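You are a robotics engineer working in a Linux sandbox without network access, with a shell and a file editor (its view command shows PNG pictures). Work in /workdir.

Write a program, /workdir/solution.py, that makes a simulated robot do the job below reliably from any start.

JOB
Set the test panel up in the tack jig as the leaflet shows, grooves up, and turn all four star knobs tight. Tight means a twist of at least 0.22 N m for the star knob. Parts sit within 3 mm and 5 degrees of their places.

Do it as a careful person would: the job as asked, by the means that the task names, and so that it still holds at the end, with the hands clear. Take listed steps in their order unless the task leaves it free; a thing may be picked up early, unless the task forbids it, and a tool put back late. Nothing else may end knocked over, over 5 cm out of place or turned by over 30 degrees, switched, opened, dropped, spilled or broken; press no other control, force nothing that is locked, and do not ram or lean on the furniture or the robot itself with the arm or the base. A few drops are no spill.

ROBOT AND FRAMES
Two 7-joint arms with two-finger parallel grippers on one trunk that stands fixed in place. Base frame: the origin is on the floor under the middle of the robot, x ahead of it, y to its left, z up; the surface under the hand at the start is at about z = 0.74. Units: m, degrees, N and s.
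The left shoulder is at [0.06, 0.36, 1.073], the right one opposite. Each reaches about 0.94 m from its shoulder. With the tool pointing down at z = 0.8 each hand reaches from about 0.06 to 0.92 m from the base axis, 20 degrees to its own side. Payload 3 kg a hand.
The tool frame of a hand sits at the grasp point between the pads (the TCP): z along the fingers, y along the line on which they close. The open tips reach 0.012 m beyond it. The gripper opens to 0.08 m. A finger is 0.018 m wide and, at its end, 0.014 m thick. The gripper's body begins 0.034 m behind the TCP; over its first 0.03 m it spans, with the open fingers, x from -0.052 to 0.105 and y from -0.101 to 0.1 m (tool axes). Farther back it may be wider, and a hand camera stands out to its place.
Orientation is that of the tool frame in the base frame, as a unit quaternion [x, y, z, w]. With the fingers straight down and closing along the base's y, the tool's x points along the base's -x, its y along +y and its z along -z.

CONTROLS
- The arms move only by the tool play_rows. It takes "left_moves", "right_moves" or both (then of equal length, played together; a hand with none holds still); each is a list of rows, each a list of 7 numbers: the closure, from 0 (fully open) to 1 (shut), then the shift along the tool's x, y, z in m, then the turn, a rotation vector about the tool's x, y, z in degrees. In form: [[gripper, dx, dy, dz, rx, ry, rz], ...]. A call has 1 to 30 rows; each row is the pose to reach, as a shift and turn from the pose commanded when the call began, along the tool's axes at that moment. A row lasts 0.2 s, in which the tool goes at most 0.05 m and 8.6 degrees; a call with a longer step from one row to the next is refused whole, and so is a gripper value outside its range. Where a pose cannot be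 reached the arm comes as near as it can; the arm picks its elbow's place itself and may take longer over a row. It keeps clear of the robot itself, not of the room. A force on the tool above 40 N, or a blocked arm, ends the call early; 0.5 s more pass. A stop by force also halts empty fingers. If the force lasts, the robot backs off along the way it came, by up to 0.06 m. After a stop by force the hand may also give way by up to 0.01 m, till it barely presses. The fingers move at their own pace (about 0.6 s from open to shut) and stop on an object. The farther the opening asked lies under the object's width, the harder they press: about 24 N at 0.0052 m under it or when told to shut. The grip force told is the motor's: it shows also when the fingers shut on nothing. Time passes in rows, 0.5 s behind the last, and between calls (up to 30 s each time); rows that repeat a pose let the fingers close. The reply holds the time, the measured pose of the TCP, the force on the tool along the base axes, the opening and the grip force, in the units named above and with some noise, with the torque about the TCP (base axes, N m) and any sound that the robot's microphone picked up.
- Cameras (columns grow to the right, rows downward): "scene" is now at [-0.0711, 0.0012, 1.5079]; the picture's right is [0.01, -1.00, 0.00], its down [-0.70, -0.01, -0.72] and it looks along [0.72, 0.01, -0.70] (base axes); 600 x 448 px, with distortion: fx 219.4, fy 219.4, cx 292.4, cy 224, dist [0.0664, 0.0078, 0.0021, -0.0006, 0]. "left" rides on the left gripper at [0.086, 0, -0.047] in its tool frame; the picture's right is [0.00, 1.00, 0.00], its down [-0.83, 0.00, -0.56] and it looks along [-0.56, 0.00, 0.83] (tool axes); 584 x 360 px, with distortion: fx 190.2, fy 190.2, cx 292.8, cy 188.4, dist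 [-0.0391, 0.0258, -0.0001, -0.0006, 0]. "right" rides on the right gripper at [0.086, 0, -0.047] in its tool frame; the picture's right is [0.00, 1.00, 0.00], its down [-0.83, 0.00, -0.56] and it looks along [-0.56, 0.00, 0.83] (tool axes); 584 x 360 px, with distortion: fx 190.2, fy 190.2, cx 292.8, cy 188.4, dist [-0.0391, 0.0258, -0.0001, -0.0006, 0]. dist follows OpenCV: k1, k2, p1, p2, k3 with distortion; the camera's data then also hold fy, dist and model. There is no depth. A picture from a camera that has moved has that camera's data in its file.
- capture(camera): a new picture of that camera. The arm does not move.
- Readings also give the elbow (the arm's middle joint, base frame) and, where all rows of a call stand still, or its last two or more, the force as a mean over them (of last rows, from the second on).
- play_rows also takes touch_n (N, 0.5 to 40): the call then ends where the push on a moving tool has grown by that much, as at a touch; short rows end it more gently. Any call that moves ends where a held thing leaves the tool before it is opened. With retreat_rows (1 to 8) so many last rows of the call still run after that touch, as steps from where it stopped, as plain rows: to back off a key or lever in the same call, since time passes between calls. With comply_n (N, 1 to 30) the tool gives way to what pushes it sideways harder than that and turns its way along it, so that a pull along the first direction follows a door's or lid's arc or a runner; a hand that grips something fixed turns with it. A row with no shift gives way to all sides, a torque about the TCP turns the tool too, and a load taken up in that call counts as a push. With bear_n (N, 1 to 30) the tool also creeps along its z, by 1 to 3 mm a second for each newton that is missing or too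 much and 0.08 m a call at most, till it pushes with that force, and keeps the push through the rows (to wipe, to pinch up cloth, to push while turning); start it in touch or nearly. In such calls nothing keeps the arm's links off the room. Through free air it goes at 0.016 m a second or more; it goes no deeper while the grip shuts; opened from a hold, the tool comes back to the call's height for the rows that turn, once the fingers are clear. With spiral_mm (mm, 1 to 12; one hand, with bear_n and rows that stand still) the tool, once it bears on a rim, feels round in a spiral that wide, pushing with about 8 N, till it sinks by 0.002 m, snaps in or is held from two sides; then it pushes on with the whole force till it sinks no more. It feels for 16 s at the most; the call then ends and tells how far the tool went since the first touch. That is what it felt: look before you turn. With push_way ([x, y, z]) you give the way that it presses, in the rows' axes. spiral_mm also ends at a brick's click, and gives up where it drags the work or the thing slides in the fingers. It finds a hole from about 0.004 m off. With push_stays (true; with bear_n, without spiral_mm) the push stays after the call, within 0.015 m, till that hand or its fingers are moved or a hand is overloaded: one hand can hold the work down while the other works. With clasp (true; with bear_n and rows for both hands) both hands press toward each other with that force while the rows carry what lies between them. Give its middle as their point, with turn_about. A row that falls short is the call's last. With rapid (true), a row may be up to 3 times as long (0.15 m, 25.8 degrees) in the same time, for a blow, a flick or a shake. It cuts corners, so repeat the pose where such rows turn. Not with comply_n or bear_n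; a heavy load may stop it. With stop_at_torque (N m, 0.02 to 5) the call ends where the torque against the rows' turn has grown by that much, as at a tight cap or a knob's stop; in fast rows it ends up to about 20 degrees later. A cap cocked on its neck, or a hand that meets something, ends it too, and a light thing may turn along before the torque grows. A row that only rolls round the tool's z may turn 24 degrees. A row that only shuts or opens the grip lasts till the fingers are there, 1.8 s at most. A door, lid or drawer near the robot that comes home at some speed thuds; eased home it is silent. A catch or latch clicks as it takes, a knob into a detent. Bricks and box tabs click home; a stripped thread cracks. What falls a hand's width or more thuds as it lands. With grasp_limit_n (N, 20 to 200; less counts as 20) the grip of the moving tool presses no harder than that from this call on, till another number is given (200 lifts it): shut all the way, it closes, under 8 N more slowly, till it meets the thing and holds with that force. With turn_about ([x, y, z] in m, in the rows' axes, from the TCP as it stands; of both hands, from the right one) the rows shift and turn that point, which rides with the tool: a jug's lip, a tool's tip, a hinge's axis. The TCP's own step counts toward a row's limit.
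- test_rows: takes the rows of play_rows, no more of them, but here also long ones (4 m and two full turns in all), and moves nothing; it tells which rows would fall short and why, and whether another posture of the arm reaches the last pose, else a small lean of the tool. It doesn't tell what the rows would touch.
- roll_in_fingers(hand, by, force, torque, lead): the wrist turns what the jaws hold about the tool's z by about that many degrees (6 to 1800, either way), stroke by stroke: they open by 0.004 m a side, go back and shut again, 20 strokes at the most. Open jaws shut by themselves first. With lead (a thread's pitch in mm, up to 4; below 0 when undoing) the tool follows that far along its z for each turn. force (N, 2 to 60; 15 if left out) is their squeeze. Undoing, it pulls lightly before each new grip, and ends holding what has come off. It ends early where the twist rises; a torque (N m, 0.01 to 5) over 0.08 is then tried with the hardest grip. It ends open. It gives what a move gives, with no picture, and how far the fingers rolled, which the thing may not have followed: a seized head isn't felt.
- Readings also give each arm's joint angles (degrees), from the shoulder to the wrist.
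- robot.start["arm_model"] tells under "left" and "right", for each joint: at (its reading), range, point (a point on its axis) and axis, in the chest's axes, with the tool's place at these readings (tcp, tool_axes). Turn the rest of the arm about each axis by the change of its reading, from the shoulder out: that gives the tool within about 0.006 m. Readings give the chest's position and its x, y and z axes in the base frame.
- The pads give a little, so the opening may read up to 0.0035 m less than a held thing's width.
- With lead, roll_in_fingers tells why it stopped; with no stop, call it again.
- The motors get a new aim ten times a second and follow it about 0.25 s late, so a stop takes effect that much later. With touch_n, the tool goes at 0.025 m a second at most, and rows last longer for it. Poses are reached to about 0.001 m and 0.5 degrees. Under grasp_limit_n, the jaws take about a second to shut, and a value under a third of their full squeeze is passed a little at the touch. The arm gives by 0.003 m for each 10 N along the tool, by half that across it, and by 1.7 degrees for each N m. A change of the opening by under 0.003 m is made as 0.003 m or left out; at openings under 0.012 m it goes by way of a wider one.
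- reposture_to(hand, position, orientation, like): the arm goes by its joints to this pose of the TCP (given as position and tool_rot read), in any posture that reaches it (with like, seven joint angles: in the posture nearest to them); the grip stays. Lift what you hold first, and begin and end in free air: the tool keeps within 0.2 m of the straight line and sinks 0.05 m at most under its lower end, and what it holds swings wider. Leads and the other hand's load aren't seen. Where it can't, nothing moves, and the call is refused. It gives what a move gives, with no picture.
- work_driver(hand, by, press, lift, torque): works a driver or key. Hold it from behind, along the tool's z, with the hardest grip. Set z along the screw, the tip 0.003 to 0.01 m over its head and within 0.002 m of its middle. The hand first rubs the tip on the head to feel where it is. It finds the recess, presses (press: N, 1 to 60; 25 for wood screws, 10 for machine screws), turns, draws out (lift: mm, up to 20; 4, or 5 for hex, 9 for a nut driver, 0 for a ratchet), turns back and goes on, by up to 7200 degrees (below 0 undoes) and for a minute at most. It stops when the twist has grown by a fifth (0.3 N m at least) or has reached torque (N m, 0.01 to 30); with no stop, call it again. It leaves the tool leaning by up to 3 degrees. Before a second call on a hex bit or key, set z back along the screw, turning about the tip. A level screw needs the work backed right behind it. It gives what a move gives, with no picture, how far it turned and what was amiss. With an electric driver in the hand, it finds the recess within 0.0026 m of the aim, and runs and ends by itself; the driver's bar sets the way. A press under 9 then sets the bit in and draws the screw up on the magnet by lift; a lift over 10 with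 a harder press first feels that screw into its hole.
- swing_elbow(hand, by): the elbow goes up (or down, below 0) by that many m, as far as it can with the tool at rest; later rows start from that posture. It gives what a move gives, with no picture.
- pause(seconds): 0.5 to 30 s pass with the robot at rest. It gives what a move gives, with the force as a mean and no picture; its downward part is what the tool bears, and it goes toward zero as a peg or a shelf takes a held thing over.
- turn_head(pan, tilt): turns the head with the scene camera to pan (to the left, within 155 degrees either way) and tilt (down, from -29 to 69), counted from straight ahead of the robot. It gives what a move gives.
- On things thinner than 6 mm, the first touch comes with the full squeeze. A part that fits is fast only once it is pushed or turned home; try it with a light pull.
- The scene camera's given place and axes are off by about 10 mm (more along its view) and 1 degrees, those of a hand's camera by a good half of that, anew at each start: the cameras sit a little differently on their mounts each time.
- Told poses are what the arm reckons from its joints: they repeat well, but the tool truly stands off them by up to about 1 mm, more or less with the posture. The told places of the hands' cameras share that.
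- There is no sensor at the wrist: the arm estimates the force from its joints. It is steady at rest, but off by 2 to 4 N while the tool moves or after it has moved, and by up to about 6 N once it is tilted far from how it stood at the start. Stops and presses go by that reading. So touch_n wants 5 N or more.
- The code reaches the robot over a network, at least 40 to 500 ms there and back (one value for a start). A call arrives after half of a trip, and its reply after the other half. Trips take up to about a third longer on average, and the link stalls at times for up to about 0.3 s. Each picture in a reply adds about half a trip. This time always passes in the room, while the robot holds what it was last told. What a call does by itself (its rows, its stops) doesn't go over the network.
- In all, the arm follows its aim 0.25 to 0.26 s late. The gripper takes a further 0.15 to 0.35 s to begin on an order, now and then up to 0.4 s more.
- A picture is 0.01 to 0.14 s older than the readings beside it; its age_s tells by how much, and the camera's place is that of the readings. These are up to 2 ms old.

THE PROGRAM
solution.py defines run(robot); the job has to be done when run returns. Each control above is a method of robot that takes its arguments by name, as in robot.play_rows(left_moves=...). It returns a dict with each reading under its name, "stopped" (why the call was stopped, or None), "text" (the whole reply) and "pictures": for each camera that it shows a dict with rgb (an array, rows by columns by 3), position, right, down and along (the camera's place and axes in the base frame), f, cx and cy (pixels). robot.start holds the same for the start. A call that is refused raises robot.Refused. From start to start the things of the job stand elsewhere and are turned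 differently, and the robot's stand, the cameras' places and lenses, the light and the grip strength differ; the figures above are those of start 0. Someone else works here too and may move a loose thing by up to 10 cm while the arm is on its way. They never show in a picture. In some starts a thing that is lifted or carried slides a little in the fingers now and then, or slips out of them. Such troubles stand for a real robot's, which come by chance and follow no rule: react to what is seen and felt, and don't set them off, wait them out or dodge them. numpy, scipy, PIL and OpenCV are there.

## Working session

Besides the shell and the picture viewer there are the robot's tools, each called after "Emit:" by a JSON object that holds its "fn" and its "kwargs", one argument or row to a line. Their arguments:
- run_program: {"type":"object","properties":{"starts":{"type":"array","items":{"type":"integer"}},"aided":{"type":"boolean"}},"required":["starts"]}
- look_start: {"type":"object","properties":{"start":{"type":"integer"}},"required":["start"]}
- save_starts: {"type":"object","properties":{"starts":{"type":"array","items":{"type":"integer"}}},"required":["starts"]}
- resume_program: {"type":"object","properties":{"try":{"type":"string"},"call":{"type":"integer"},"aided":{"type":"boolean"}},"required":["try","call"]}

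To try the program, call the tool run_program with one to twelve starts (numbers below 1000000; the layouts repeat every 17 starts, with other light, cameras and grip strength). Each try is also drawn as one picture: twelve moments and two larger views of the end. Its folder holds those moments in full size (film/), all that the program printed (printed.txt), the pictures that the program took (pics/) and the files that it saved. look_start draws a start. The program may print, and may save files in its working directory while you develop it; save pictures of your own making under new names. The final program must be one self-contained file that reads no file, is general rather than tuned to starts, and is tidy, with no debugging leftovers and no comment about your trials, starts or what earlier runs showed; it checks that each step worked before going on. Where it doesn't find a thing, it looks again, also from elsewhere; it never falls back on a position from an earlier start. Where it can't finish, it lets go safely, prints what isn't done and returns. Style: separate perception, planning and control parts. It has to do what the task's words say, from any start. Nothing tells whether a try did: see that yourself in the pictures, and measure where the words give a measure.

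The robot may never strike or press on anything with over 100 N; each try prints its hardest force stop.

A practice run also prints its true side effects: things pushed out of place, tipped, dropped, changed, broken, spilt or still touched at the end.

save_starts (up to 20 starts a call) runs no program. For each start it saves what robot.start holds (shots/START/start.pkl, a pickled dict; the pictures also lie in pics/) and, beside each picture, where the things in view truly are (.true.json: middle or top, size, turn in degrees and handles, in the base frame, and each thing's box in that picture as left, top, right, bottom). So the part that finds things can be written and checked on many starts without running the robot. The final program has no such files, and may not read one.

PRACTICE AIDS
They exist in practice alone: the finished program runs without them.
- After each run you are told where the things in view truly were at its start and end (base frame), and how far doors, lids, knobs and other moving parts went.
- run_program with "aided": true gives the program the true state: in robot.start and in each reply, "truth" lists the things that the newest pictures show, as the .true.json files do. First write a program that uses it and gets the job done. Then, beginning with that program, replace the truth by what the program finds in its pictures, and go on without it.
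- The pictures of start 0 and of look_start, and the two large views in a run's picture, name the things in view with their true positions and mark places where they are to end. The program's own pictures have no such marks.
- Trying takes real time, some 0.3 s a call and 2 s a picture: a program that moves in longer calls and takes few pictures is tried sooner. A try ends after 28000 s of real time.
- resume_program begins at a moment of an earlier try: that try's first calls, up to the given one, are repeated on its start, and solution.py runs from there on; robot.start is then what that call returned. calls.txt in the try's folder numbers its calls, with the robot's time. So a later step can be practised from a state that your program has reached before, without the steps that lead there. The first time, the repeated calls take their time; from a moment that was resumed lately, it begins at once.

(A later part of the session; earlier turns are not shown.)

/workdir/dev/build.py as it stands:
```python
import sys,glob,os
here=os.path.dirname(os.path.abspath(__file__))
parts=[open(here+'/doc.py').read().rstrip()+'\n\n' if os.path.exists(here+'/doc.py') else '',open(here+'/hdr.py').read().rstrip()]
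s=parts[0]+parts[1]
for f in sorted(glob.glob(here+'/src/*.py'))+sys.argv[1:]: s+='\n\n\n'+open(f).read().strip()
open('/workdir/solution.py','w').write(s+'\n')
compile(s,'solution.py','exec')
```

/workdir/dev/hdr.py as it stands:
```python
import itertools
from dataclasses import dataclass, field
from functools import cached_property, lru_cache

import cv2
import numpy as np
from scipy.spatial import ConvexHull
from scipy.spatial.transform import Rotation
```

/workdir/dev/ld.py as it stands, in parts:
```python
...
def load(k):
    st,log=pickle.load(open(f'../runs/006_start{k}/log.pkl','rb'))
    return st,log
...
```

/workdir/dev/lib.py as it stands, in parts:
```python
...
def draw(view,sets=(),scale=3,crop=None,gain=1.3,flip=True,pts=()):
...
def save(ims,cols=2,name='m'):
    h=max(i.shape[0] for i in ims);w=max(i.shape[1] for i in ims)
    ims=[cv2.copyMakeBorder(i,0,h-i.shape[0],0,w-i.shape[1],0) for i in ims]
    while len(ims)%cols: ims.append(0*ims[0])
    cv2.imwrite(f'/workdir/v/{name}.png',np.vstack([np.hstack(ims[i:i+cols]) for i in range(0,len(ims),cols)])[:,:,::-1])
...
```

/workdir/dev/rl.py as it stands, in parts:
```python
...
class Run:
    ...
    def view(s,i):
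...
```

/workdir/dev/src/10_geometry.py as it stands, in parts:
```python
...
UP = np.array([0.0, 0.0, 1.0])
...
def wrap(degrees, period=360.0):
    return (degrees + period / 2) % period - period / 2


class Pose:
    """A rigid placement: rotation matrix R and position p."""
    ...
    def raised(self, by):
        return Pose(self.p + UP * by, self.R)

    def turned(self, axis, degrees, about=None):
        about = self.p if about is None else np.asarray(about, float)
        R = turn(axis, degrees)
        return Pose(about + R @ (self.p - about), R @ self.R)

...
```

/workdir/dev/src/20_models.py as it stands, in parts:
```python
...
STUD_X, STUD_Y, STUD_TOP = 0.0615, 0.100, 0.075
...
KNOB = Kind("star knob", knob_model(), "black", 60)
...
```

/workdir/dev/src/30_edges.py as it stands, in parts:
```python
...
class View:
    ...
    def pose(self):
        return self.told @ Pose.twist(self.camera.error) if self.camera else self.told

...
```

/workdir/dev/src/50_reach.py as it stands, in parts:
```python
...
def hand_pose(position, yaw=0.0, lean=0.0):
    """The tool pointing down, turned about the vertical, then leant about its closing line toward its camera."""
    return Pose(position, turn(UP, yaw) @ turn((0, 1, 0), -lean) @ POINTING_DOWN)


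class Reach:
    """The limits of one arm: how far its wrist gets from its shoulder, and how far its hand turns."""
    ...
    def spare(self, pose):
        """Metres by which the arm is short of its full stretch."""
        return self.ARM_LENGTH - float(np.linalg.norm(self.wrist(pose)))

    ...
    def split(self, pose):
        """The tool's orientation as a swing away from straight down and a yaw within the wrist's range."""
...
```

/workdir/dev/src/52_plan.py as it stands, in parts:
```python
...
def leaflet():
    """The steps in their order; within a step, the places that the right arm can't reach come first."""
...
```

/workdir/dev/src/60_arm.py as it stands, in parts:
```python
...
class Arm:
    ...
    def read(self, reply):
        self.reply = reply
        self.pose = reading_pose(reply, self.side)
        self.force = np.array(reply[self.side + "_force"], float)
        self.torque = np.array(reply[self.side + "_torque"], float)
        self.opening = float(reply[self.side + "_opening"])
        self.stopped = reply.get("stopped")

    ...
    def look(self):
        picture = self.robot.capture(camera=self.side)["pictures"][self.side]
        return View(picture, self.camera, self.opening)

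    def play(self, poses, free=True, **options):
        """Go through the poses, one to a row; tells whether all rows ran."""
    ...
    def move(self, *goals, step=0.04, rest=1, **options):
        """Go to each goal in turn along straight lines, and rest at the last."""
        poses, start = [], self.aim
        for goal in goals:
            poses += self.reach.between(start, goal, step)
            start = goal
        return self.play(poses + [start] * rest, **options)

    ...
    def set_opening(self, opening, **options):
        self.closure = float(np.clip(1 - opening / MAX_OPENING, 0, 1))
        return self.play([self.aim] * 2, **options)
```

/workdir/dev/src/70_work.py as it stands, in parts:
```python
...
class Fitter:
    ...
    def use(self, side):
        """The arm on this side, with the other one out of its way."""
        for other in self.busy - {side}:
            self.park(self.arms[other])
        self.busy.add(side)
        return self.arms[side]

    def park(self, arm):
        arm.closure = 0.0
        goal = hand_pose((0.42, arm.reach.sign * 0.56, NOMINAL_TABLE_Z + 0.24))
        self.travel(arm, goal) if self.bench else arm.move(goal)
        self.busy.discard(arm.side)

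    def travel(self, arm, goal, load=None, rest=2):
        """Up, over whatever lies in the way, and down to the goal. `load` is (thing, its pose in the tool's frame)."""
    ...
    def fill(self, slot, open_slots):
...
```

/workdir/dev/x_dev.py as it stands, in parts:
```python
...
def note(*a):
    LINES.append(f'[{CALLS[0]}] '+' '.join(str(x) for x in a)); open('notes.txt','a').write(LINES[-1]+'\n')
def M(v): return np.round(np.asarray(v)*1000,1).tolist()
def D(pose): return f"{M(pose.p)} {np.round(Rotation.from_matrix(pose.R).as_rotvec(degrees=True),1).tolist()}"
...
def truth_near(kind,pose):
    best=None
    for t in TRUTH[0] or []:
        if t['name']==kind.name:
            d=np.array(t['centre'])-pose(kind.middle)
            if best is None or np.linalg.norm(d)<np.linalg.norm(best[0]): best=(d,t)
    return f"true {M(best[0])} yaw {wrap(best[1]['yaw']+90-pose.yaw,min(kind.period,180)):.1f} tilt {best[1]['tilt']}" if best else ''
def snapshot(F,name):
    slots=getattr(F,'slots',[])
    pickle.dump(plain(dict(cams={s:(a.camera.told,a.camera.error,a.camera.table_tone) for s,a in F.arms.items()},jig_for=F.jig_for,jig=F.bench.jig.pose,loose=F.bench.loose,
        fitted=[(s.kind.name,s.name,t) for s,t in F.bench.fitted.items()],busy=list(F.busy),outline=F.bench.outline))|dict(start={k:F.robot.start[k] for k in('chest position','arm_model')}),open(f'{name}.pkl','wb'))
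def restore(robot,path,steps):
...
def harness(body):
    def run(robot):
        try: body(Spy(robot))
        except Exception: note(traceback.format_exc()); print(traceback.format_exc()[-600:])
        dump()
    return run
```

```bash
cd /workdir/runs/011_start0; cut -c1-1100 notes.txt | head -50; tail -5 trace.txt | cut -c1-400
```

```text
[0] relay clamp bar right [570.5, 49.8, 740.1]
[2]  sight 0.97 [-0.6, 0.9, -0.0] [0.0, 0.0, -0.1] true [-0.6, -0.2, -0.1] yaw 0.1 tilt 0
[10] clamp bar far left 1.4 [0.0, -8.3, 16.5] lean 22
[13]  sight 0.97 [-0.7, 1.1, 0.0] [0.0, 0.0, 0.2] true [-0.3, 1.4, -0.1] yaw -0.1 tilt 0
[20]  vision [0.8, -0.3, 0.0] [0.0, 0.2, 0.1] 1.00/95 jig [-0.2, 0.1, 0.1] [0.0, 0.0, 0.0] true [0.3, -0.3, 0.7] yaw -0.2 tilt 0 open 0.0218
[22]   lower 0 0 [0.5, 0.6, 20.9] [-0.6 -0.6 -3.9]
[23]   spiral [0.4, 2.6, -0.7] [ 0.  -0.4 -0.3]
[26]  end true [-0.0, 1.6, -0.1] yaw 0.1 tilt 0
[26] drag clamp bar [927.7, -270.0, 740.1] [[5.9, -59.7, 0.0], [-89.6, -69.2, 0.0]] lean 35
[30]  sight 0.54 [-0.6, 1.7, -0.0] [0.0, 0.0, 0.0] true [0.0, 0.4, -0.1] yaw 0.3 tilt 0
[34] clamp bar near right 0.6 [0.0, 1.7, 16.5] lean 22
[36]  sight 0.0 [-0.2, -0.0, 0.0] [0.0, 0.0, 0.3] true [81.5, 20.8, -0.1] yaw -0.0 tilt 0
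[36] setback the clamp bar isn't where it was
[36] drag clamp bar [920.3, -317.1, 740.1] [[0.0, 0.0, 0.0], [-83.5, -9.0, 0.0]] lean 30
[38]  sight 0.74 [-0.3, 0.3, -0.0] [0.0, 0.0, -0.0] true [0.0, -0.2, -0.1] yaw -0.1 tilt 0
[42] clamp bar near right 0.5 [0.0, 1.7, 16.5] lean 22
[44]  sight 0.0 [0.1, -1.9, -0.0] [0.0, 0.0, -0.2] true [22.3, 3.9, -0.1] yaw 4.1 tilt 0
[44] setback the clamp bar isn't where it was
[44] drag clamp bar [858.9, -322.7, 740.1] [[0.0, 0.0, 0.0], [-23.7, -4.0, 0.0]] lean 12
[46]  sight 0.89 [0.1, 0.1, -0.0] [0.0, 0.0, 0.1] true [-0.0, -0.5, -0.1] yaw 0.2 tilt 0
[50] clamp bar near right 0.4 [0.0, 1.7, 16.5] lean 22
[52]  sight 0.27 [8.4, -1.0, -0.0] [0.0, 0.0, 0.3] true [3.8, 1.1, -0.1] yaw 2.9 tilt 0
[52] setback the clamp bar isn't where it was
[52] clamp bar near right 0.7 [0.0, 1.7, 16.5] lean 22
[54]  sight 0.96 [0.3, -0.0, -0.0] [0.0, 0.0, -0.0] true [-1.0, -0.3, -0.1] yaw -0.1 tilt 0
[61]  vision [-0.8, 0.0, 0.1] [-0.1, -0.3, 0.2] 1.00/107 jig [-0.2, -0.5, -0.1] [0.0, 0.0, 0.0] true [-1.0, 0.2, 0.2] yaw 0.1 tilt 0 open 0.0218
[63]   lower 0 0 [0.1, -0.1, 0.8] [ 1.1 -1.3 -0.7]
[66]  end true [-0.0, -0.6, -0.1] yaw 0.1 tilt 0
[66] snapshot 6
[66] star knob near left left 0.2 [0.0, 0.0, 25.0] lean 0
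[69]  sight 0.76 [0.5, -1.0, -0.0] [0.0, 0.0, 0.3] true [-0.2, 1.2, -0.1] yaw 29.9 tilt 0
[75]  vision [-0.0, -0.0, -0.2] [0.0, 0.0, 0.0] 0.57/109 jig [0.3, 0.7, 0.1] [0.0, 0.0, -0.0] true [-1.0, 2.4, 0.3] yaw 29.9 tilt 0 open 0.0341
[77]   lower 0 0 [0.6, -1.5, 6.8] [ 1.4 -2.   0.5]
[78]   firm [0.6, -1.5, 6.7] [ 1.9 -1.8  0.6]
[78] snapshot k
[79] time_s: 744.6
left_position: [0.6936, 0.1495, 0.8556]
left_tool_rot: [0.864, -0.503, 0.004, -0.003]
left_force: [0.1, -0.4, 0.0]
left_mean force: [-0.3, -0.54, 0.02]
left_torque: [-0.05, 0.11, -0.15]
left_opening: 0.0523
left_grip_force: 0.0
left_joint angles: [-19.3, 46.7, 44.2, 97.9, -40.4, 52.1, -198.6]
left_elbow: [0.3341, 0.395, 1.247]
right_position: [0.4189, -0.5593, 0.9818]
right_tool_rot: [0.001, 1.0, 0.0, -0.001]
right_force: [-0.5, 0.0, 2.1]
right_mean force: [-0.48, 0.07, 2.13]
right_torque: [-0.03, 0.07, 0.01]
[76] t=698.3 play_rows left n=2 {} p=[694.6, 149.8, 864.3] F=[0.0, -2.7, 0.3] T=[0.25, -0.12, -0.08] open=0.0341 grip=24.1 j4=99.3 j7=-33.4 stop=None []
[77] t=700.0 play_rows left n=7 {'touch_n': 7} p=[694.7, 148.1, 858.2] F=[1.4, -2.0, 0.5] T=[-0.14, 0.12, -0.09] open=0.0341 grip=24.3 j4=99.3 j7=-33.3 stop=stopped in row 6 (left hand): the force on the tool changed by as much as was asked; the commanded pose now lies on the row's line, as far along as the tool got []
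[78] t=702.0 play_rows left n=5 {'touch_n': 15} p=[694.7, 148.1, 858.1] F=[1.9, -1.8, 0.6] T=[-0.32, 0.2, -0.1] open=0.0341 grip=24.1 j4=99.0 j7=-32.9 stop=stopped in row 5 (left hand): the force on the tool changed by as much as was asked; the commanded pose now lies on the row's line, as far along as the tool got []
[79] t=744.6 roll_in_fingers left n=0 {'hand': 'left', 'by': 720, 'force': 15, 'torque': 0.3, 'lead': 1.25} p=[693.6, 149.5, 855.6] F=[0.1, -0.4, 0.0] T=[-0.05, 0.11, -0.15] open=0.0523 grip=0.0 j4=97.9 j7=-198.6 stop=None []
[81] t=797.0 roll_in_fingers left n=0 {'hand': 'left', 'by': 720, 'force': 15, 'torque': 0.3, 'lead': 1.25} p=[693.4, 150.1, 853.9] F=[0.1, -1.6, 0.4] T=[0.15, -0.1, -0.06] open=0.0521 grip=0.2 j4=97.4 j7=-200.1 stop=None []
```

```bash
cd /workdir/runs/011_start0; grep -v "^left_\|^right_\|^chest\|^head" notes.txt | sed -n '33,60p' | cut -c1-700; grep "^\[\(2[0-9]\|3[0-9]\|4[0-9]\)\]" trace.txt | cut -c1-260; cat printed.txt | head -20
```

```text
[77]   lower 0 0 [0.6, -1.5, 6.8] [ 1.4 -2.   0.5]
[78]   firm [0.6, -1.5, 6.7] [ 1.9 -1.8  0.6]
[78] snapshot k
[79] time_s: 744.6
fingers rolled: 720.0
strokes: 5
[80] true [0.0, 0.0, 4.2] yaw 29.9 tilt 0 [{'name': 'star knob', 'centre': [0.694, 0.15, 0.843], 'size': [0.04, 0.035, 0.026], 'yaw': 0.0, 'tilt': 0, 'foot_top_z': [0.83, 0.856]}, {'name': 'star knob', 'centre': [0.675, -0.208, 0.753], 'size': [0.04, 0.035, 0.026], 'yaw': -1.0, 'tilt': 0, 'foot_top_z': [0.74, 0.766]}, {'name': 'star knob', 'centre': [0.645, -0.268, 0.753], 'size': [0.04, 0.035, 0.026], 'yaw': 2.0, 'tilt': 0, 'foot_top_z': [0.74, 0.766]}]
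[81] time_s: 797.0
fingers rolled: 720.0
strokes: 5
[82] true [-1.0, 0.0, 1.2] yaw 28.9 tilt 0 [{'name': 'star knob', 'centre': [0.693, 0.15, 0.84], 'size': [0.04, 0.035, 0.026], 'yaw': -1.0, 'tilt': 0, 'foot_top_z': [0.827, 0.853]}, {'name': 'star knob', 'centre': [0.675, -0.208, 0.753], 'size': [0.04, 0.035, 0.026], 'yaw': -1.0, 'tilt': 0, 'foot_top_z': [0.74, 0.766]}, {'name': 'star knob', 'centre': [0.645, -0.268, 0.753], 'size': [0.04, 0.035, 0.026], 'yaw': 2.0, 'tilt': 0, 'foot_top_z': [0.74, 0.766]}]
[82] Traceback (most recent call last):
  File "solution.py", line 1560, in run
    try: body(Spy(robot))
         ~~~~^^^^^^^^^^^^
  File "solution.py", line 1580, in main
    F.fill(steps[6][1],[])
    ~~~~~~^^^^^^^^^^^^^^^^
  File "solution.py", line 1458, in fill
    snapshot(self,'k'); note('snapshot k'); self.screw(arm, plan, place)
                                            ~~~~~~~~~~^^^^^^^^^^^^^^^^^^
  File "solution.py", line 1572, in screw
    raise Exception('stop')
Exception: stop

[21] t=560.7 play_rows left n=2 {} p=[817.1, 40.9, 855.7] F=[0.3, -0.3, -3.2] T=[0.0, 0.05, -0.26] open=0.0218 grip=24.1 j4=47.4 j7=100.7 stop=None []
[22] t=562.3 play_rows left n=12 {'touch_n': 7} p=[817.1, 41.6, 851.1] F=[-0.6, -0.6, -3.9] T=[0.05, -0.01, -0.17] open=0.0218 grip=23.5 j4=47.2 j7=100.6 stop=stopped in row 5 (left hand): the force on the tool changed by as much as was asked; the commanded po
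[23] t=568.1 play_rows left n=3 {'bear_n': 8, 'spiral_mm': 3, 'push_way': [-0.3733281643729406, 0.000581508044194573, 0.9276991665051367]} p=[817.0, 43.6, 829.5] F=[0.0, -0.4, -0.3] T=[-0.01, -0.01, -0.11] open=0.0218 grip=23.6 j4=44.9 j7=100.1 stop=stopped in
[24] t=569.8 play_rows left n=2 {} p=[817.0, 43.6, 829.4] F=[0.0, -0.8, 1.7] T=[0.07, 0.04, -0.11] open=0.0269 grip=0.0 j4=44.8 j7=100.1 stop=None []
[25] t=572.0 play_rows left n=7 {} p=[817.5, 43.9, 889.4] F=[0.9, -0.9, -0.5] T=[0.07, 0.06, -0.18] open=0.0269 grip=0.0 j4=47.0 j7=101.5 stop=None []
[27] t=578.3 play_rows left n=23 {} p=[419.8, 559.7, 978.5] F=[0.2, -1.1, -0.8] T=[0.06, 0.05, -0.15] open=0.08 grip=0.0 j4=150.8 j7=-26.8 stop=None []
[28] t=584.6 play_rows right n=26 {} p=[827.0, -327.2, 850.8] F=[2.4, -0.2, 1.2] T=[0.24, 0.21, -0.22] open=0.0601 grip=0.0 j4=94.5 j7=-144.2 stop=None []
[29] t=587.2 play_rows right n=10 {} p=[928.2, -269.7, 817.8] F=[0.1, -1.5, 2.1] T=[0.12, 0.09, -0.08] open=0.0601 grip=0.1 j4=56.0 j7=-170.3 stop=None []
[31] t=588.9 play_rows right n=4 {} p=[928.1, -268.0, 775.9] F=[2.4, 0.6, 1.3] T=[0.01, 0.15, -0.19] open=0.0601 grip=0.2 j4=49.3 j7=-170.5 stop=None []
[32] t=591.1 play_rows right n=9 {'touch_n': 6} p=[927.4, -267.9, 766.9] F=[2.0, 0.9, 2.1] T=[0.06, 0.27, -0.07] open=0.0601 grip=0.0 j4=47.9 j7=-170.7 stop=stopped in row 8 (right hand): the force on the tool changed by as much as was asked; the commanded pos
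[33] t=596.5 play_rows right n=24 {'bear_n': 9, 'push_way': [-0.5747900000500299, -0.002241333593488125, 0.8182978872429099]} p=[839.1, -337.7, 755.1] F=[6.1, -0.4, 8.5] T=[0.39, 0.22, -0.21] open=0.0601 grip=0.0 j4=86.4 j7=-167.3 stop=None []
[34] t=598.1 play_rows right n=5 {} p=[837.9, -337.4, 799.9] F=[0.4, -0.9, -1.0] T=[0.09, -0.23, -0.25] open=0.0601 grip=0.1 j4=90.7 j7=-166.7 stop=None []
[35] t=604.0 play_rows right n=24 {} p=[838.5, -335.6, 841.9] F=[2.5, -0.8, 3.2] T=[0.33, 0.22, -0.39] open=0.038 grip=0.1 j4=59.2 j7=-85.6 stop=None []
[37] t=610.5 play_rows right n=24 {} p=[922.8, -317.2, 817.4] F=[1.7, -0.5, 3.3] T=[0.1, 0.22, -0.2] open=0.0601 grip=0.1 j4=56.4 j7=-178.9 stop=None []
[39] t=612.1 play_rows right n=4 {} p=[921.5, -316.7, 774.3] F=[1.3, -0.4, 3.2] T=[-0.02, 0.25, -0.16] open=0.0601 grip=0.1 j4=51.7 j7=-179.6 stop=None []
[40] t=614.7 play_rows right n=8 {'touch_n': 6} p=[922.2, -316.7, 767.0] F=[1.7, -0.2, 2.3] T=[0.17, 0.24, -0.09] open=0.0601 grip=0.0 j4=49.8 j7=-179.8 stop=stopped in row 8 (right hand): the force on the tool changed by as much as was asked; the commanded po
[41] t=618.5 play_rows right n=16 {'bear_n': 9, 'push_way': [-0.49944943401817077, -0.0008728973384639453, 0.8663426001929985]} p=[838.2, -324.8, 762.1] F=[3.0, 0.9, 5.3] T=[0.12, 0.44, -0.14] open=0.0601 grip=0.2 j4=86.2 j7=-174.2 stop=None []
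[42] t=620.1 play_rows right n=5 {} p=[838.2, -325.2, 811.5] F=[1.3, -1.4, 0.3] T=[0.08, 0.09, -0.34] open=0.0601 grip=0.2 j4=89.8 j7=-173.7 stop=None []
[43] t=625.9 play_rows right n=24 {} p=[836.3, -323.3, 841.0] F=[0.6, -1.5, 2.0] T=[0.45, -0.04, -0.23] open=0.038 grip=0.1 j4=59.7 j7=-85.6 stop=None []
[45] t=632.0 play_rows right n=22 {} p=[866.0, -321.7, 815.1] F=[1.4, -1.4, 1.3] T=[0.3, 0.21, -0.12] open=0.0601 grip=0.1 j4=64.0 j7=-184.4 stop=None []
[47] t=633.7 play_rows right n=4 {} p=[865.3, -322.0, 772.3] F=[1.7, 0.2, 3.5] T=[0.06, 0.26, -0.02] open=0.0601 grip=0.1 j4=61.1 j7=-185.9 stop=None []
[48] t=635.9 play_rows right n=8 {'touch_n': 6} p=[865.1, -321.9, 765.7] F=[-0.3, -0.9, 3.3] T=[0.38, 0.04, 0.02] open=0.0601 grip=0.1 j4=60.5 j7=-185.9 stop=stopped in row 8 (right hand): the force on the tool changed by as much as was asked; the commanded po
[49] t=638.5 play_rows right n=10 {'bear_n': 9, 'push_way': [-0.20549117632355143, -0.0018597210418437246, 0.9786572014197867]} p=[843.0, -324.5, 765.7] F=[4.1, -0.8, 8.0] T=[0.7, 0.2, -0.18] open=0.0601 grip=0.3 j4=71.2 j7=-185.6 stop=None []
Traceback (most recent call last):
  File "solution.py", line 1560, in run
    try: body(Spy(robot))
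         ~~~~^^^^^^^^^^^^
  File "solution.py", line 1580, in main
    F.fill(steps[6][1],[])
    ~~~~~~^^^^^^^^^^^^^^^^
  File "solution.py", line 1458, in fill
    snapshot(self,'k'); note('snapshot k'); self.screw(arm, plan, place)
                                            ~~~~~~~~~~^^^^^^^^^^^^^^^^^^
  File "solution.py", line 1572, in screw
    raise Exception('stop')
Exception: stop
```

```bash
cd /workdir/dev; tail -8 ../runs/011_start0/calls.txt; cat > x_exp.py <<'E'
def brief(rep): return ' | '.join(l for l in rep['text'].split('\n') if not l.startswith(('left_','right_','chest','head')))
def main(robot):
    steps=leaflet(); F=restore(robot,'/workdir/runs/011_start0/k.pkl',steps); B=F.bench
    arm=F.arms['left']; r=robot; place=B.jig.pose@steps[6][1].place
    for k in range(2):
        t=time.time()
        rep=r.roll_in_fingers(hand=arm.side,by=1800,force=15,torque=0.35,lead=1.25)
        arm.read(rep); arm.aim=arm.pose
        note(brief(rep),list(rep.keys())); arm.look(); note(truth_near(KNOB,place),[t for t in TRUTH[0] if t['name']=='star knob'][:1],time.time()-t)
    # feel the tightness with own slow strokes
    arm.aim=arm.pose
    yaw=[t for t in TRUTH[0] if t['name']=='star knob'][0]['yaw']
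    start=hand_pose(arm.pose.p, wrap(yaw,60)+0)
    arm.closure=1-0.05/0.08
    arm.move(start); arm.set_opening(0); note('grip',arm.opening,arm.torque)
    for k in range(14):
        arm.play([arm.aim.turned(UP,-3)]*2,free=True); arm.look()
        note(k,round(arm.pose.yaw,1),arm.opening,arm.torque,[t['yaw'] for t in TRUTH[0] if t['name']=='star knob'][:1],brief(arm.reply))
    arm.set_opening(0.05); arm.move(arm.aim.raised(0.06))
run=harness(main)
E
python build.py x_dev.py x_exp.py
```

```text
315 697.2 s capture
316 698.3 s play_rows
317 700.0 s play_rows
318 702.0 s play_rows
319 744.6 s roll_in_fingers
320 744.7 s capture
321 797.0 s roll_in_fingers
322 797.1 s capture
```

Emit:
{"fn": "resume_program", "kwargs": {
  "try": "011_start0",
  "call": 321,
  "aided": true
}}

```text
start 0: the program ran to its end; ended at 905 s after 36 calls; force stops 0; side effects: none; picture: runs/012_start0/film.png
truly, at the start (base frame, m): stop pin middle [0.743, -0.17, 0.77], turned -82.0 degrees; stop pin middle [0.75, -0.221, 0.77], turned -82.0 degrees; stop pin middle [0.758, -0.273, 0.77], turned -82.0 degrees; stop pin middle [0.765, -0.324, 0.77], turned -82.0 degrees; backing bar middle [0.571, 0.332, 0.747], turned -81.0 degrees; sill plank middle [0.893, 0.319, 0.759], turned -104.0 degrees; clamp bar middle [0.82, -0.27, 0.746], turned -93.0 degrees; backing bar middle [0.618, 0.307, 0.747], turned -91.0 degrees; sill plank middle [0.677, 0.298, 0.759], turned 96.0 degrees; clamp bar middle [0.927, -0.268, 0.746], turned -84.0 degrees; middle plank middle [0.797, 0.366, 0.751], turned -94.0 degrees; run-off tab middle [0.591, -0.084, 0.758], turned -72.0 degrees; run-off tab middle [0.563, -0.179, 0.758], turned -92.0 degrees; run-off tab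 middle [0.587, -0.27, 0.758], turned -86.0 degrees; run-off tab middle [0.621, -0.331, 0.758], turned -94.0 degrees; star knob middle [0.642, -0.153, 0.753], turned -8.0 degrees
truly, at the end (base frame, m): stop pin middle [0.671, 0.0, 0.768], turned 39.0 degrees; stop pin middle [0.671, 0.1, 0.768], turned 48.0 degrees; sill plank middle [0.803, 0.05, 0.794], turned -90.0 degrees; clamp bar middle [0.817, 0.051, 0.819], turned 90.0 degrees; sill plank middle [0.708, 0.049, 0.794], turned 90.0 degrees; clamp bar middle [0.694, 0.05, 0.823], turned 90.0 degrees; middle plank middle [0.755, 0.05, 0.786], turned -90.0 degrees; run-off tab middle [0.777, 0.146, 0.778], turned -90.0 degrees; run-off tab middle [0.733, 0.146, 0.778], turned -90.0 degrees; run-off tab middle [0.777, -0.046, 0.778], turned 90.0 degrees; run-off tab middle [0.733, -0.046, 0.778], turned -90.0 degrees; star knob middle [0.693, 0.15, 0.837], turned -175.0 degrees; star knob middle [0.675, -0.208, 0.753], turned -1.0 degrees; star knob middle [0.645, -0.268, 0.753], turned 2.0 degrees; star knob middle [0.747, -0.414, 0.753], turned -30.0 degrees; leaflet middle [1.079, 0.06, 0.873], turned -92.0 degrees
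```

```bash
cd /workdir/runs/012_start0; cut -c1-700 notes.txt; head -4 trace.txt | cut -c1-400
```

```text
[1] time_s: 860.7 | fingers rolled: 890.0 | strokes: 6 ['stopped', 'text', 'time_s', 'left_position', 'left_tool_rot', 'left_force', 'left_mean force', 'left_torque', 'left_opening', 'left_grip_force', 'left_joint angles', 'left_elbow', 'right_position', 'right_tool_rot', 'right_force', 'right_mean force', 'right_torque', 'right_opening', 'right_grip_force', 'right_joint angles', 'right_elbow', 'chest position', 'chest axes', 'head pan, tilt', 'fingers rolled', 'strokes', 'truth', 'pictures']
[2] true [-1.2, 0.4, -1.1] yaw -20.9 tilt 0 [{'name': 'star knob', 'centre': [0.693, 0.15, 0.837], 'size': [0.04, 0.035, 0.026], 'yaw': -171.0, 'tilt': 0, 'foot_top_z': [0.824, 0.85]}] 43.9642698764801
[3] time_s: 882.0 | fingers rolled: 1.0 | strokes: 2 | stopped: the twist at the wrist rose to the torque asked for ['stopped', 'text', 'time_s', 'left_position', 'left_tool_rot', 'left_force', 'left_mean force', 'left_torque', 'left_opening', 'left_grip_force', 'left_joint angles', 'left_elbow', 'right_position', 'right_tool_rot', 'right_force', 'right_mean force', 'right_torque', 'right_opening', 'right_grip_force', 'right_joint angles', 'right_elbow', 'chest position', 'chest axes', 'head pan, tilt', 'fingers rolled', 'strokes', 'truth', 'pictures']
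[4] true [-1.2, 0.4, -1.1] yaw -24.9 tilt 0 [{'name': 'star knob', 'centre': [0.693, 0.15, 0.837], 'size': [0.04, 0.035, 0.026], 'yaw': -175.0, 'tilt': 0, 'foot_top_z': [0.824, 0.85]}] 15.819983005523682
[6] grip 0.0341 [ 0.1   0.02 -0.05]
[8] 0 180.0 0.0342 [0.13 0.08 0.73] [-175.0] time_s: 887.5 | left joints allow a turn about the tool's z of: [260.0, -130.0]
[10] 1 180.0 0.035 [0.17 0.04 0.77] [-175.0] time_s: 888.7 | left joints allow a turn about the tool's z of: [250.0, -130.0]
[12] 2 -112.6 0.0357 [0.11 0.01 0.91] [-175.0] time_s: 889.8 | left joints allow a turn about the tool's z of: [250.0, -130.0]
[14] 3 -90.0 0.0367 [ 0.26 -0.05  0.62] [-175.0] time_s: 891.0 | left joints allow a turn about the tool's z of: [250.0, -130.0]
[16] 4 90.0 0.0373 [0.19 0.18 0.8 ] [-175.0] time_s: 892.1 | left joints allow a turn about the tool's z of: [250.0, -140.0]
[18] 5 36.9 0.038 [0.11 0.12 0.58] [-175.0] time_s: 893.2 | left joints allow a turn about the tool's z of: [240.0, -140.0]
[20] 6 36.9 0.0384 [ 0.04 -0.01  0.58] [-175.0] time_s: 894.4 | left joints allow a turn about the tool's z of: [240.0, -140.0]
[22] 7 0.0 0.0386 [0.22 0.12 0.67] [-175.0] time_s: 895.5 | left joints allow a turn about the tool's z of: [240.0, -150.0]
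[24] 8 0.0 0.0387 [ 0.15 -0.02  0.53] [-175.0] time_s: 896.6 | left joints allow a turn about the tool's z of: [230.0, -150.0]
[26] 9 0.0 0.0389 [0.19 0.08 0.53] [-175.0] time_s: 897.8 | left joints allow a turn about the tool's z of: [230.0, -150.0]
[28] 10 -36.9 0.0389 [0.28 0.   0.33] [-175.0] time_s: 898.9 | left joints allow a turn about the tool's z of: [230.0, -160.0]
[30] 11 -36.9 0.0387 [ 0.01 -0.06  0.4 ] [-175.0] time_s: 900.0 | left joints allow a turn about the tool's z of: [220.0, -160.0]
[32] 12 -36.9 0.0386 [-0.02  0.26  0.32] [-175.0] time_s: 901.2 | left joints allow a turn about the tool's z of: [220.0, -160.0]
[34] 13 -53.1 0.0382 [0.19 0.18 0.18] [-175.0] time_s: 902.3 | left joints allow a turn about the tool's z of: [220.0, -160.0]
[1] t=860.7 roll_in_fingers left n=0 {'hand': 'left', 'by': 1800, 'force': 15, 'torque': 0.35, 'lead': 1.25} p=[693.3, 150.1, 850.5] F=[0.6, -1.4, -0.3] T=[0.02, 0.07, -0.15] open=0.0521 grip=0.0 j4=97.9 j7=-190.6 stop=None []
[3] t=882.0 roll_in_fingers left n=0 {'hand': 'left', 'by': 1800, 'force': 15, 'torque': 0.35, 'lead': 1.25} p=[693.5, 149.9, 850.7] F=[1.0, -1.6, -0.5] T=[0.12, 0.18, -0.09] open=0.0521 grip=0.1 j4=99.6 j7=-32.0 stop=the twist at the wrist rose to the torque asked for []
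[5] t=885.1 play_rows left n=12 {} p=[693.6, 150.1, 850.2] F=[-0.6, -1.7, -0.4] T=[0.03, 0.01, -0.04] open=0.0491 grip=0.0 j4=99.7 j7=23.5 stop=None []
[6] t=886.5 play_rows left n=2 {} p=[693.6, 150.0, 850.2] F=[-0.4, -1.8, -0.4] T=[0.1, 0.02, -0.05] open=0.0341 grip=23.6 j4=99.7 j7=23.4 stop=None []
```

```bash
cd /workdir/dev; python - <<'E'
from rl import *
import glob
R=Run('012')
save([draw(R.view(0),scale=2),draw(R.view(1),scale=2)],1)
for f in sorted(glob.glob('/workdir/shots/*/')):
    js=glob.glob(f+'pics/*scene*.true.json') or glob.glob(f+'*scene*.true.json')
    t=json.load(open(js[0])); t=t if isinstance(t,list) else t.get('things',t)
    print(f.split('/')[-2],[(x['name'],x['centre'],x['yaw']) for x in t if 'jig' in x['name'] or 'leaf' in x['name']],len(t))
E
```

```text
0 [] 16
1 [] 16
10 [] 16
11 [] 16
12 [] 16
13 [] 16
14 [] 16
15 [] 16
16 [] 16
2 [] 16
3 [] 16
4 [] 16
5 [] 16
6 [] 16
7 [] 16
8 [] 16
9 [] 16
```

View /workdir/runs/012_start0/film.png

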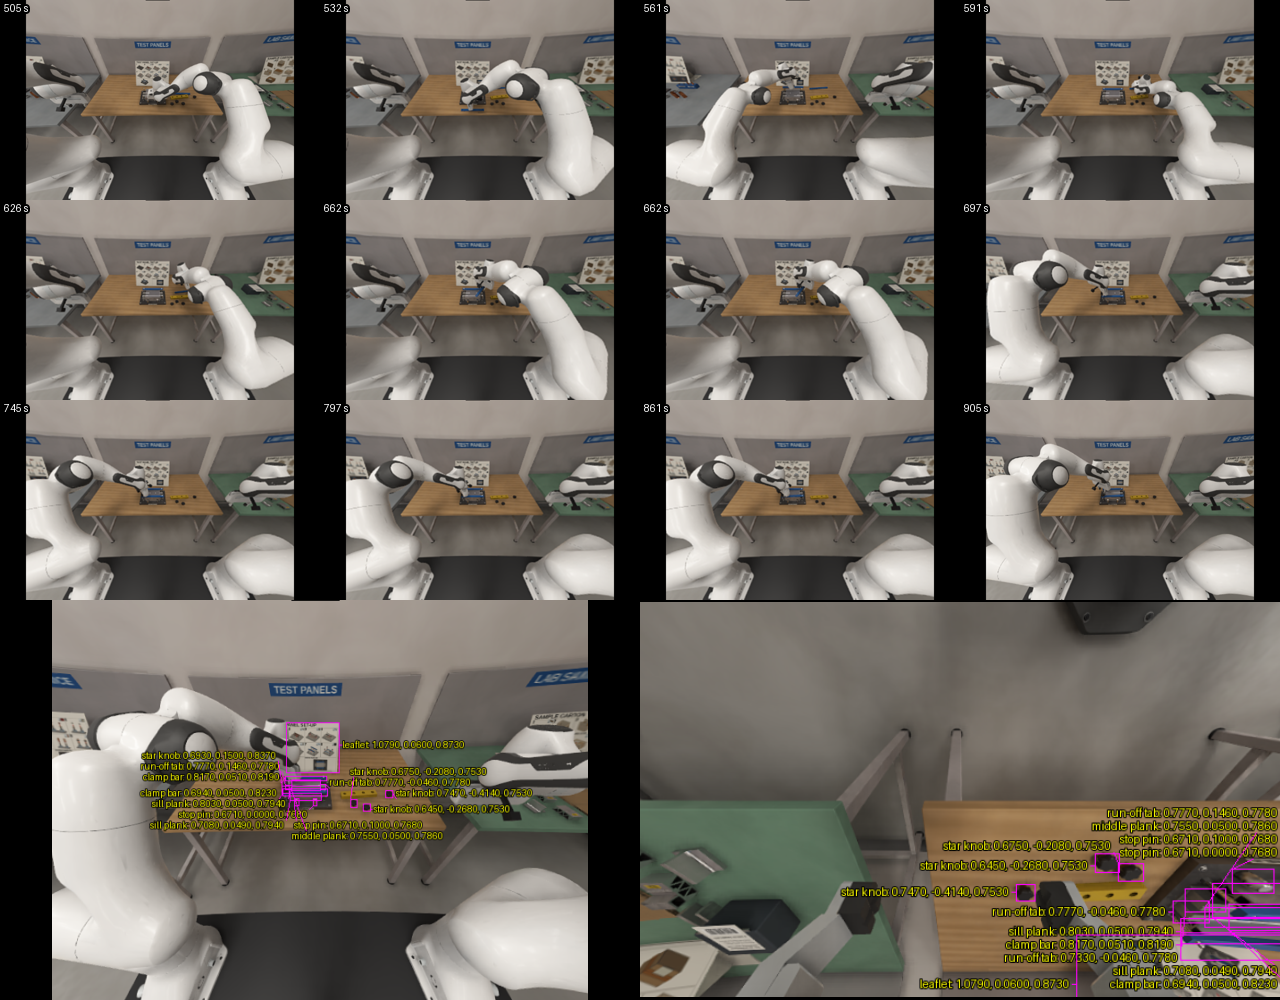

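```bash
cd /workdir/dev; cat t_find.py | head -40; cat ld.py; python - <<'E'
from rl import *
R=Run('012')
print(R.log[-1][-1] if R.log else None)
E
python - <<'E'
import pickle,json,glob
for k in range(17):
    s=pickle.load(open(f'/workdir/shots/{k}/start.pkl','rb'))
    js=glob.glob(f'/workdir/shots/{k}/pics/*scene*.true.json')
    t=json.load(open(js[0])); t=t if isinstance(t,list) else t.get('things',t)
    print(k,s['chest position'],s['arm_model']['right']['point'][0],[x['name'][:4] for x in t][-3:])
E
```

```text
from ld import *
import time,sys
JK=JIG
for k in STARTS if len(sys.argv)<2 else [int(a) for a in sys.argv[1:]]:
    cv=calviews(k)
    for s in('left','right'):
        v=[v for t,sd,v,th in cv if sd==s][0]
        g=np.stack(np.meshgrid(np.arange(.55,.95,.01),np.arange(-.55,.55,.01),[.74]),-1).reshape(-1,3); g=g[v.shows(g)]
        v.camera.table_tone=np.median(v.sample(v.project(g),v.tone),0)
    t0=time.time()
    st,log=load(k); raw=[]
    for t,s,o,p,tr in log[:2]:
        c=HandCamera(TOLD); c.table_tone=[v for t,sd,v,th in cv if sd==s][0].camera.table_tone; raw.append(View(p,c,o))
    J=find_jig(raw,0.74); print('start',k,'jig',J.p.round(3),round(J.yaw),round(time.time()-t0,1))
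    views=[v for t,s,v,th in cv if t!='jig']
    top=TopView(views,(0.45,-0.6),(1.05,0.6))
    found=find_parts(top,0.74,{RACK:1,CLAMP:2,BACKING:2,MIDDLE:1,SILL:2,KNOB:4,TAB:4,PIN:4},[Thing(JK,views[0].camera.jig)])
    th=cv[-1][3]
    print(len(found),round(time.time()-t0,1))
    for f in found:
        same=[p for kk,p in th if kk is f.kind]
        if same:
            p=min(same,key=lambda p:np.linalg.norm(p.p-f.pose.p)); d=(p.inv()@f.pose)
            e=f'{(d.p[:2]*1000).round(1)} {wrap(d.yaw,f.kind.period):.1f}' if np.linalg.norm(d.p)<.03 else '-'
        else: e=''
        print(f" {f.kind.name[:6]} {f.score:.2f}{chr(33) if e==chr(45) and f.kind is not KNOB else str()}",end="")
    print()
    if len(sys.argv)>1: 
        ims=globals().get('ims',[]); ims+=[overlay(views[i],found,1.5) for i in (2,6)]; save(ims)
from lib import *
def load(k):
    st,log=pickle.load(open(f'../runs/006_start{k}/log.pkl','rb'))
    return st,log
STARTS=[1,2,6,7,9,13]
KINDS={k.name:k for k in (BACKING,TAB,MIDDLE,SILL,PIN,CLAMP,KNOB)}
def true_things(tr):
    out=[]
    for t in tr:
        k=KINDS[t['name']]
        out.append((k,Pose.flat(t['centre'][0],t['centre'][1],t['foot_top_z'][0],t['yaw']+(0 if k is KNOB else 90))))
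    return out
def calviews(k):
    cal=pickle.load(open('cal.pkl','rb')); st,log=load(k); out=[]; cams={}
    for s in('left','right'):
        c=cal[k,s]; cams[s]=HandCamera(TOLD); cams[s].error=c[4]; cams[s].jig=Pose(c[0],c[1])
    for t,s,o,p,tr in log:
        if s!='scene': out.append((t,s,View(p,cams[s],o),true_things(tr)))
    return out
None
0 [0.0003, 0.0001, 1.073] [0.06, -0.36, 0.0] ['run-', 'run-', 'star']
1 [-0.0, -0.0001, 1.0732] [0.06, -0.36, 0.0] ['run-', 'run-', 'star']
2 [0.0, 0.0001, 1.073] [0.06, -0.36, 0.0] ['run-', 'run-', 'star']
3 [-0.0002, 0.0, 1.0731] [0.06, -0.36, 0.0] ['run-', 'run-', 'star']
4 [0.0, -0.0001, 1.073] [0.06, -0.36, 0.0] ['run-', 'run-', 'star']
5 [0.0, -0.0, 1.0731] [0.06, -0.36, 0.0] ['run-', 'run-', 'star']
6 [-0.0, -0.0, 1.0728] [0.06, -0.36, 0.0] ['run-', 'run-', 'star']
7 [0.0001, -0.0, 1.0731] [0.06, -0.36, 0.0] ['run-', 'run-', 'star']
8 [0.0002, -0.0001, 1.0729] [0.06, -0.36, 0.0] ['run-', 'run-', 'star']
9 [0.0001, -0.0, 1.0729] [0.06, -0.36, 0.0] ['run-', 'run-', 'star']
10 [0.0001, -0.0, 1.073] [0.06, -0.36, 0.0] ['run-', 'run-', 'star']
11 [0.0, -0.0001, 1.073] [0.06, -0.36, 0.0] ['run-', 'run-', 'star']
12 [-0.0002, 0.0, 1.0731] [0.06, -0.36, 0.0] ['run-', 'run-', 'star']
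13 [-0.0, 0.0001, 1.073] [0.06, -0.36, 0.0] ['run-', 'run-', 'star']
14 [-0.0, 0.0001, 1.0731] [0.06, -0.36, 0.0] ['run-', 'run-', 'star']
15 [0.0002, 0.0002, 1.073] [0.06, -0.36, 0.0] ['run-', 'run-', 'star']
16 [0.0001, 0.0001, 1.0729] [0.06, -0.36, 0.0] ['run-', 'run-', 'star']
```

```bash
cd /workdir/dev; python - <<'E'
from lib import *
cal=pickle.load(open('cal.pkl','rb'))
st=pickle.load(open('/workdir/shots/0/start.pkl','rb'))
for (k,s),c in cal.items():
    if s=='left': continue
    J=Pose(c[0],c[1]); out=[]
    for side,b in(('left',1),('right',-1)):
        r=Reach(st,side); p=J((STUD_X,b*STUD_Y,0.09))
        az=np.degrees(np.arctan2(*(p-r.shoulder)[1::-1]))
        out.append([round(r.spare(hand_pose(p,az,l))*1000) for l in (0,4,8,12)])
    print(k,J.p.round(4),round(J.yaw,1),out)
E
```

```text
1 [0.7552 0.0496 0.7584] 0.1 [[22, 36, 50, 62], [-10, 4, 17, 30]]
2 [0.7557 0.0504 0.7591] 0.0 [[22, 36, 49, 62], [-11, 3, 17, 29]]
6 [0.7545 0.0503 0.7599] 0.4 [[24, 38, 51, 64], [-10, 4, 17, 30]]
7 [0.7551 0.0504 0.7602] 0.1 [[23, 37, 50, 63], [-10, 4, 17, 30]]
9 [0.7547 0.0503 0.7592] -0.2 [[22, 36, 50, 63], [-10, 4, 18, 31]]
13 [0.7544 0.0501 0.7588] 0.0 [[23, 37, 50, 63], [-10, 4, 18, 31]]
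```

```bash
cd /workdir/dev; cat > x_exp.py <<'E'
def brief(rep): return ' | '.join(l for l in rep['text'].split('\n') if not l.startswith(('left_','right_','chest','head')))
STANDS=[]
def roll(arm,by,torque):
    rolled=0
    while by-rolled>=6:
        t=time.time()
        rep=arm.robot.roll_in_fingers(hand=arm.side,by=min(by-rolled,1800),force=15,torque=torque,lead=1.25)
        arm.read(rep); arm.aim=arm.pose; rolled+=abs(rep['fingers rolled'])
        note(brief(rep),M(arm.pose.p),round(time.time()-t))
        if rep['stopped']: return rolled
    return None
def state(arm):
    arm.look(); note([(t['name'][:2],t['centre'],t['yaw'],t['tilt']) for t in TRUTH[0] if t['name'] in('star knob','clamp bar') and t['centre'][2]>0.8])
def screw(self, arm, plan, place):
    start=arm.pose
    roll(arm,1800,0.35); state(arm)
    STANDS.append((arm.side,Pose(arm.pose.p,start.R)))
    plan.leave.opening=0.052
Fitter.screw=screw
def main(robot):
    steps=leaflet(); F=restore(robot,'/workdir/runs/011_start0/s6.pkl',steps); B=F.bench
    for slot in steps[6][2:]: F.fill(slot,[])
    for slot in steps[6][:2]: F.fill(slot,[])
    snapshot(F,'s7'); note('snapshot 7',[(s,D(p)) for s,p in STANDS])
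    for side,pose in STANDS+STANDS:
        arm=F.use(side); arm.closure=1-0.052/0.08
        F.travel(arm,pose.raised(0.03)); arm.move(pose,step=0.01)
        roll(arm,1440,0.4); state(arm); arm.closure=1-0.052/0.08; arm.move(arm.aim.raised(0.06))
    for a in F.arms.values(): F.park(a)
run=harness(main)
E
python build.py x_dev.py x_exp.py
```

```text
(no output)
```

Emit:
{"fn": "resume_program", "kwargs": {
  "try": "011_start0",
  "call": 306,
  "aided": true
}}

```text
start 0: the program ran to its end; ended at 1623 s after 114 calls; force stops 0; side effects: none; picture: runs/013_start0/film.png
truly, at the start (base frame, m): stop pin middle [0.743, -0.17, 0.77], turned -82.0 degrees; stop pin middle [0.75, -0.221, 0.77], turned -82.0 degrees; stop pin middle [0.758, -0.273, 0.77], turned -82.0 degrees; stop pin middle [0.765, -0.324, 0.77], turned -82.0 degrees; backing bar middle [0.571, 0.332, 0.747], turned -81.0 degrees; sill plank middle [0.893, 0.319, 0.759], turned -104.0 degrees; clamp bar middle [0.82, -0.27, 0.746], turned -93.0 degrees; backing bar middle [0.618, 0.307, 0.747], turned -91.0 degrees; sill plank middle [0.677, 0.298, 0.759], turned 96.0 degrees; clamp bar middle [0.927, -0.268, 0.746], turned -84.0 degrees; middle plank middle [0.797, 0.366, 0.751], turned -94.0 degrees; run-off tab middle [0.591, -0.084, 0.758], turned -72.0 degrees; run-off tab middle [0.563, -0.179, 0.758], turned -92.0 degrees; run-off tab middle [0.587, -0.27, 0.758], turned -86.0 degrees; run-off tab middle [0.621, -0.331, 0.758], turned -94.0 degrees; star knob middle [0.642, -0.153, 0.753], turned -8.0 degrees
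truly, at the end (base frame, m): stop pin middle [0.839, 0.1, 0.768], turned -48.0 degrees; stop pin middle [0.671, 0.0, 0.768], turned 39.0 degrees; stop pin middle [0.84, 0.0, 0.768], turned 37.0 degrees; stop pin middle [0.671, 0.1, 0.768], turned 48.0 degrees; sill plank middle [0.803, 0.05, 0.794], turned -89.0 degrees; clamp bar middle [0.817, 0.051, 0.819], turned 90.0 degrees; sill plank middle [0.708, 0.049, 0.794], turned 90.0 degrees; clamp bar middle [0.694, 0.05, 0.819], turned 90.0 degrees; middle plank middle [0.755, 0.05, 0.786], turned -90.0 degrees; run-off tab middle [0.777, 0.146, 0.778], turned -90.0 degrees; run-off tab middle [0.733, 0.146, 0.778], turned -90.0 degrees; run-off tab middle [0.777, -0.046, 0.778], turned 90.0 degrees; run-off tab middle [0.733, -0.046, 0.778], turned -90.0 degrees; star knob middle [0.816, 0.15, 0.838], turned 0.0 degrees; star knob middle [0.694, 0.15, 0.838], turned 0.0 degrees; star knob middle [0.694, -0.05, 0.838], turned -74.0 degrees
```

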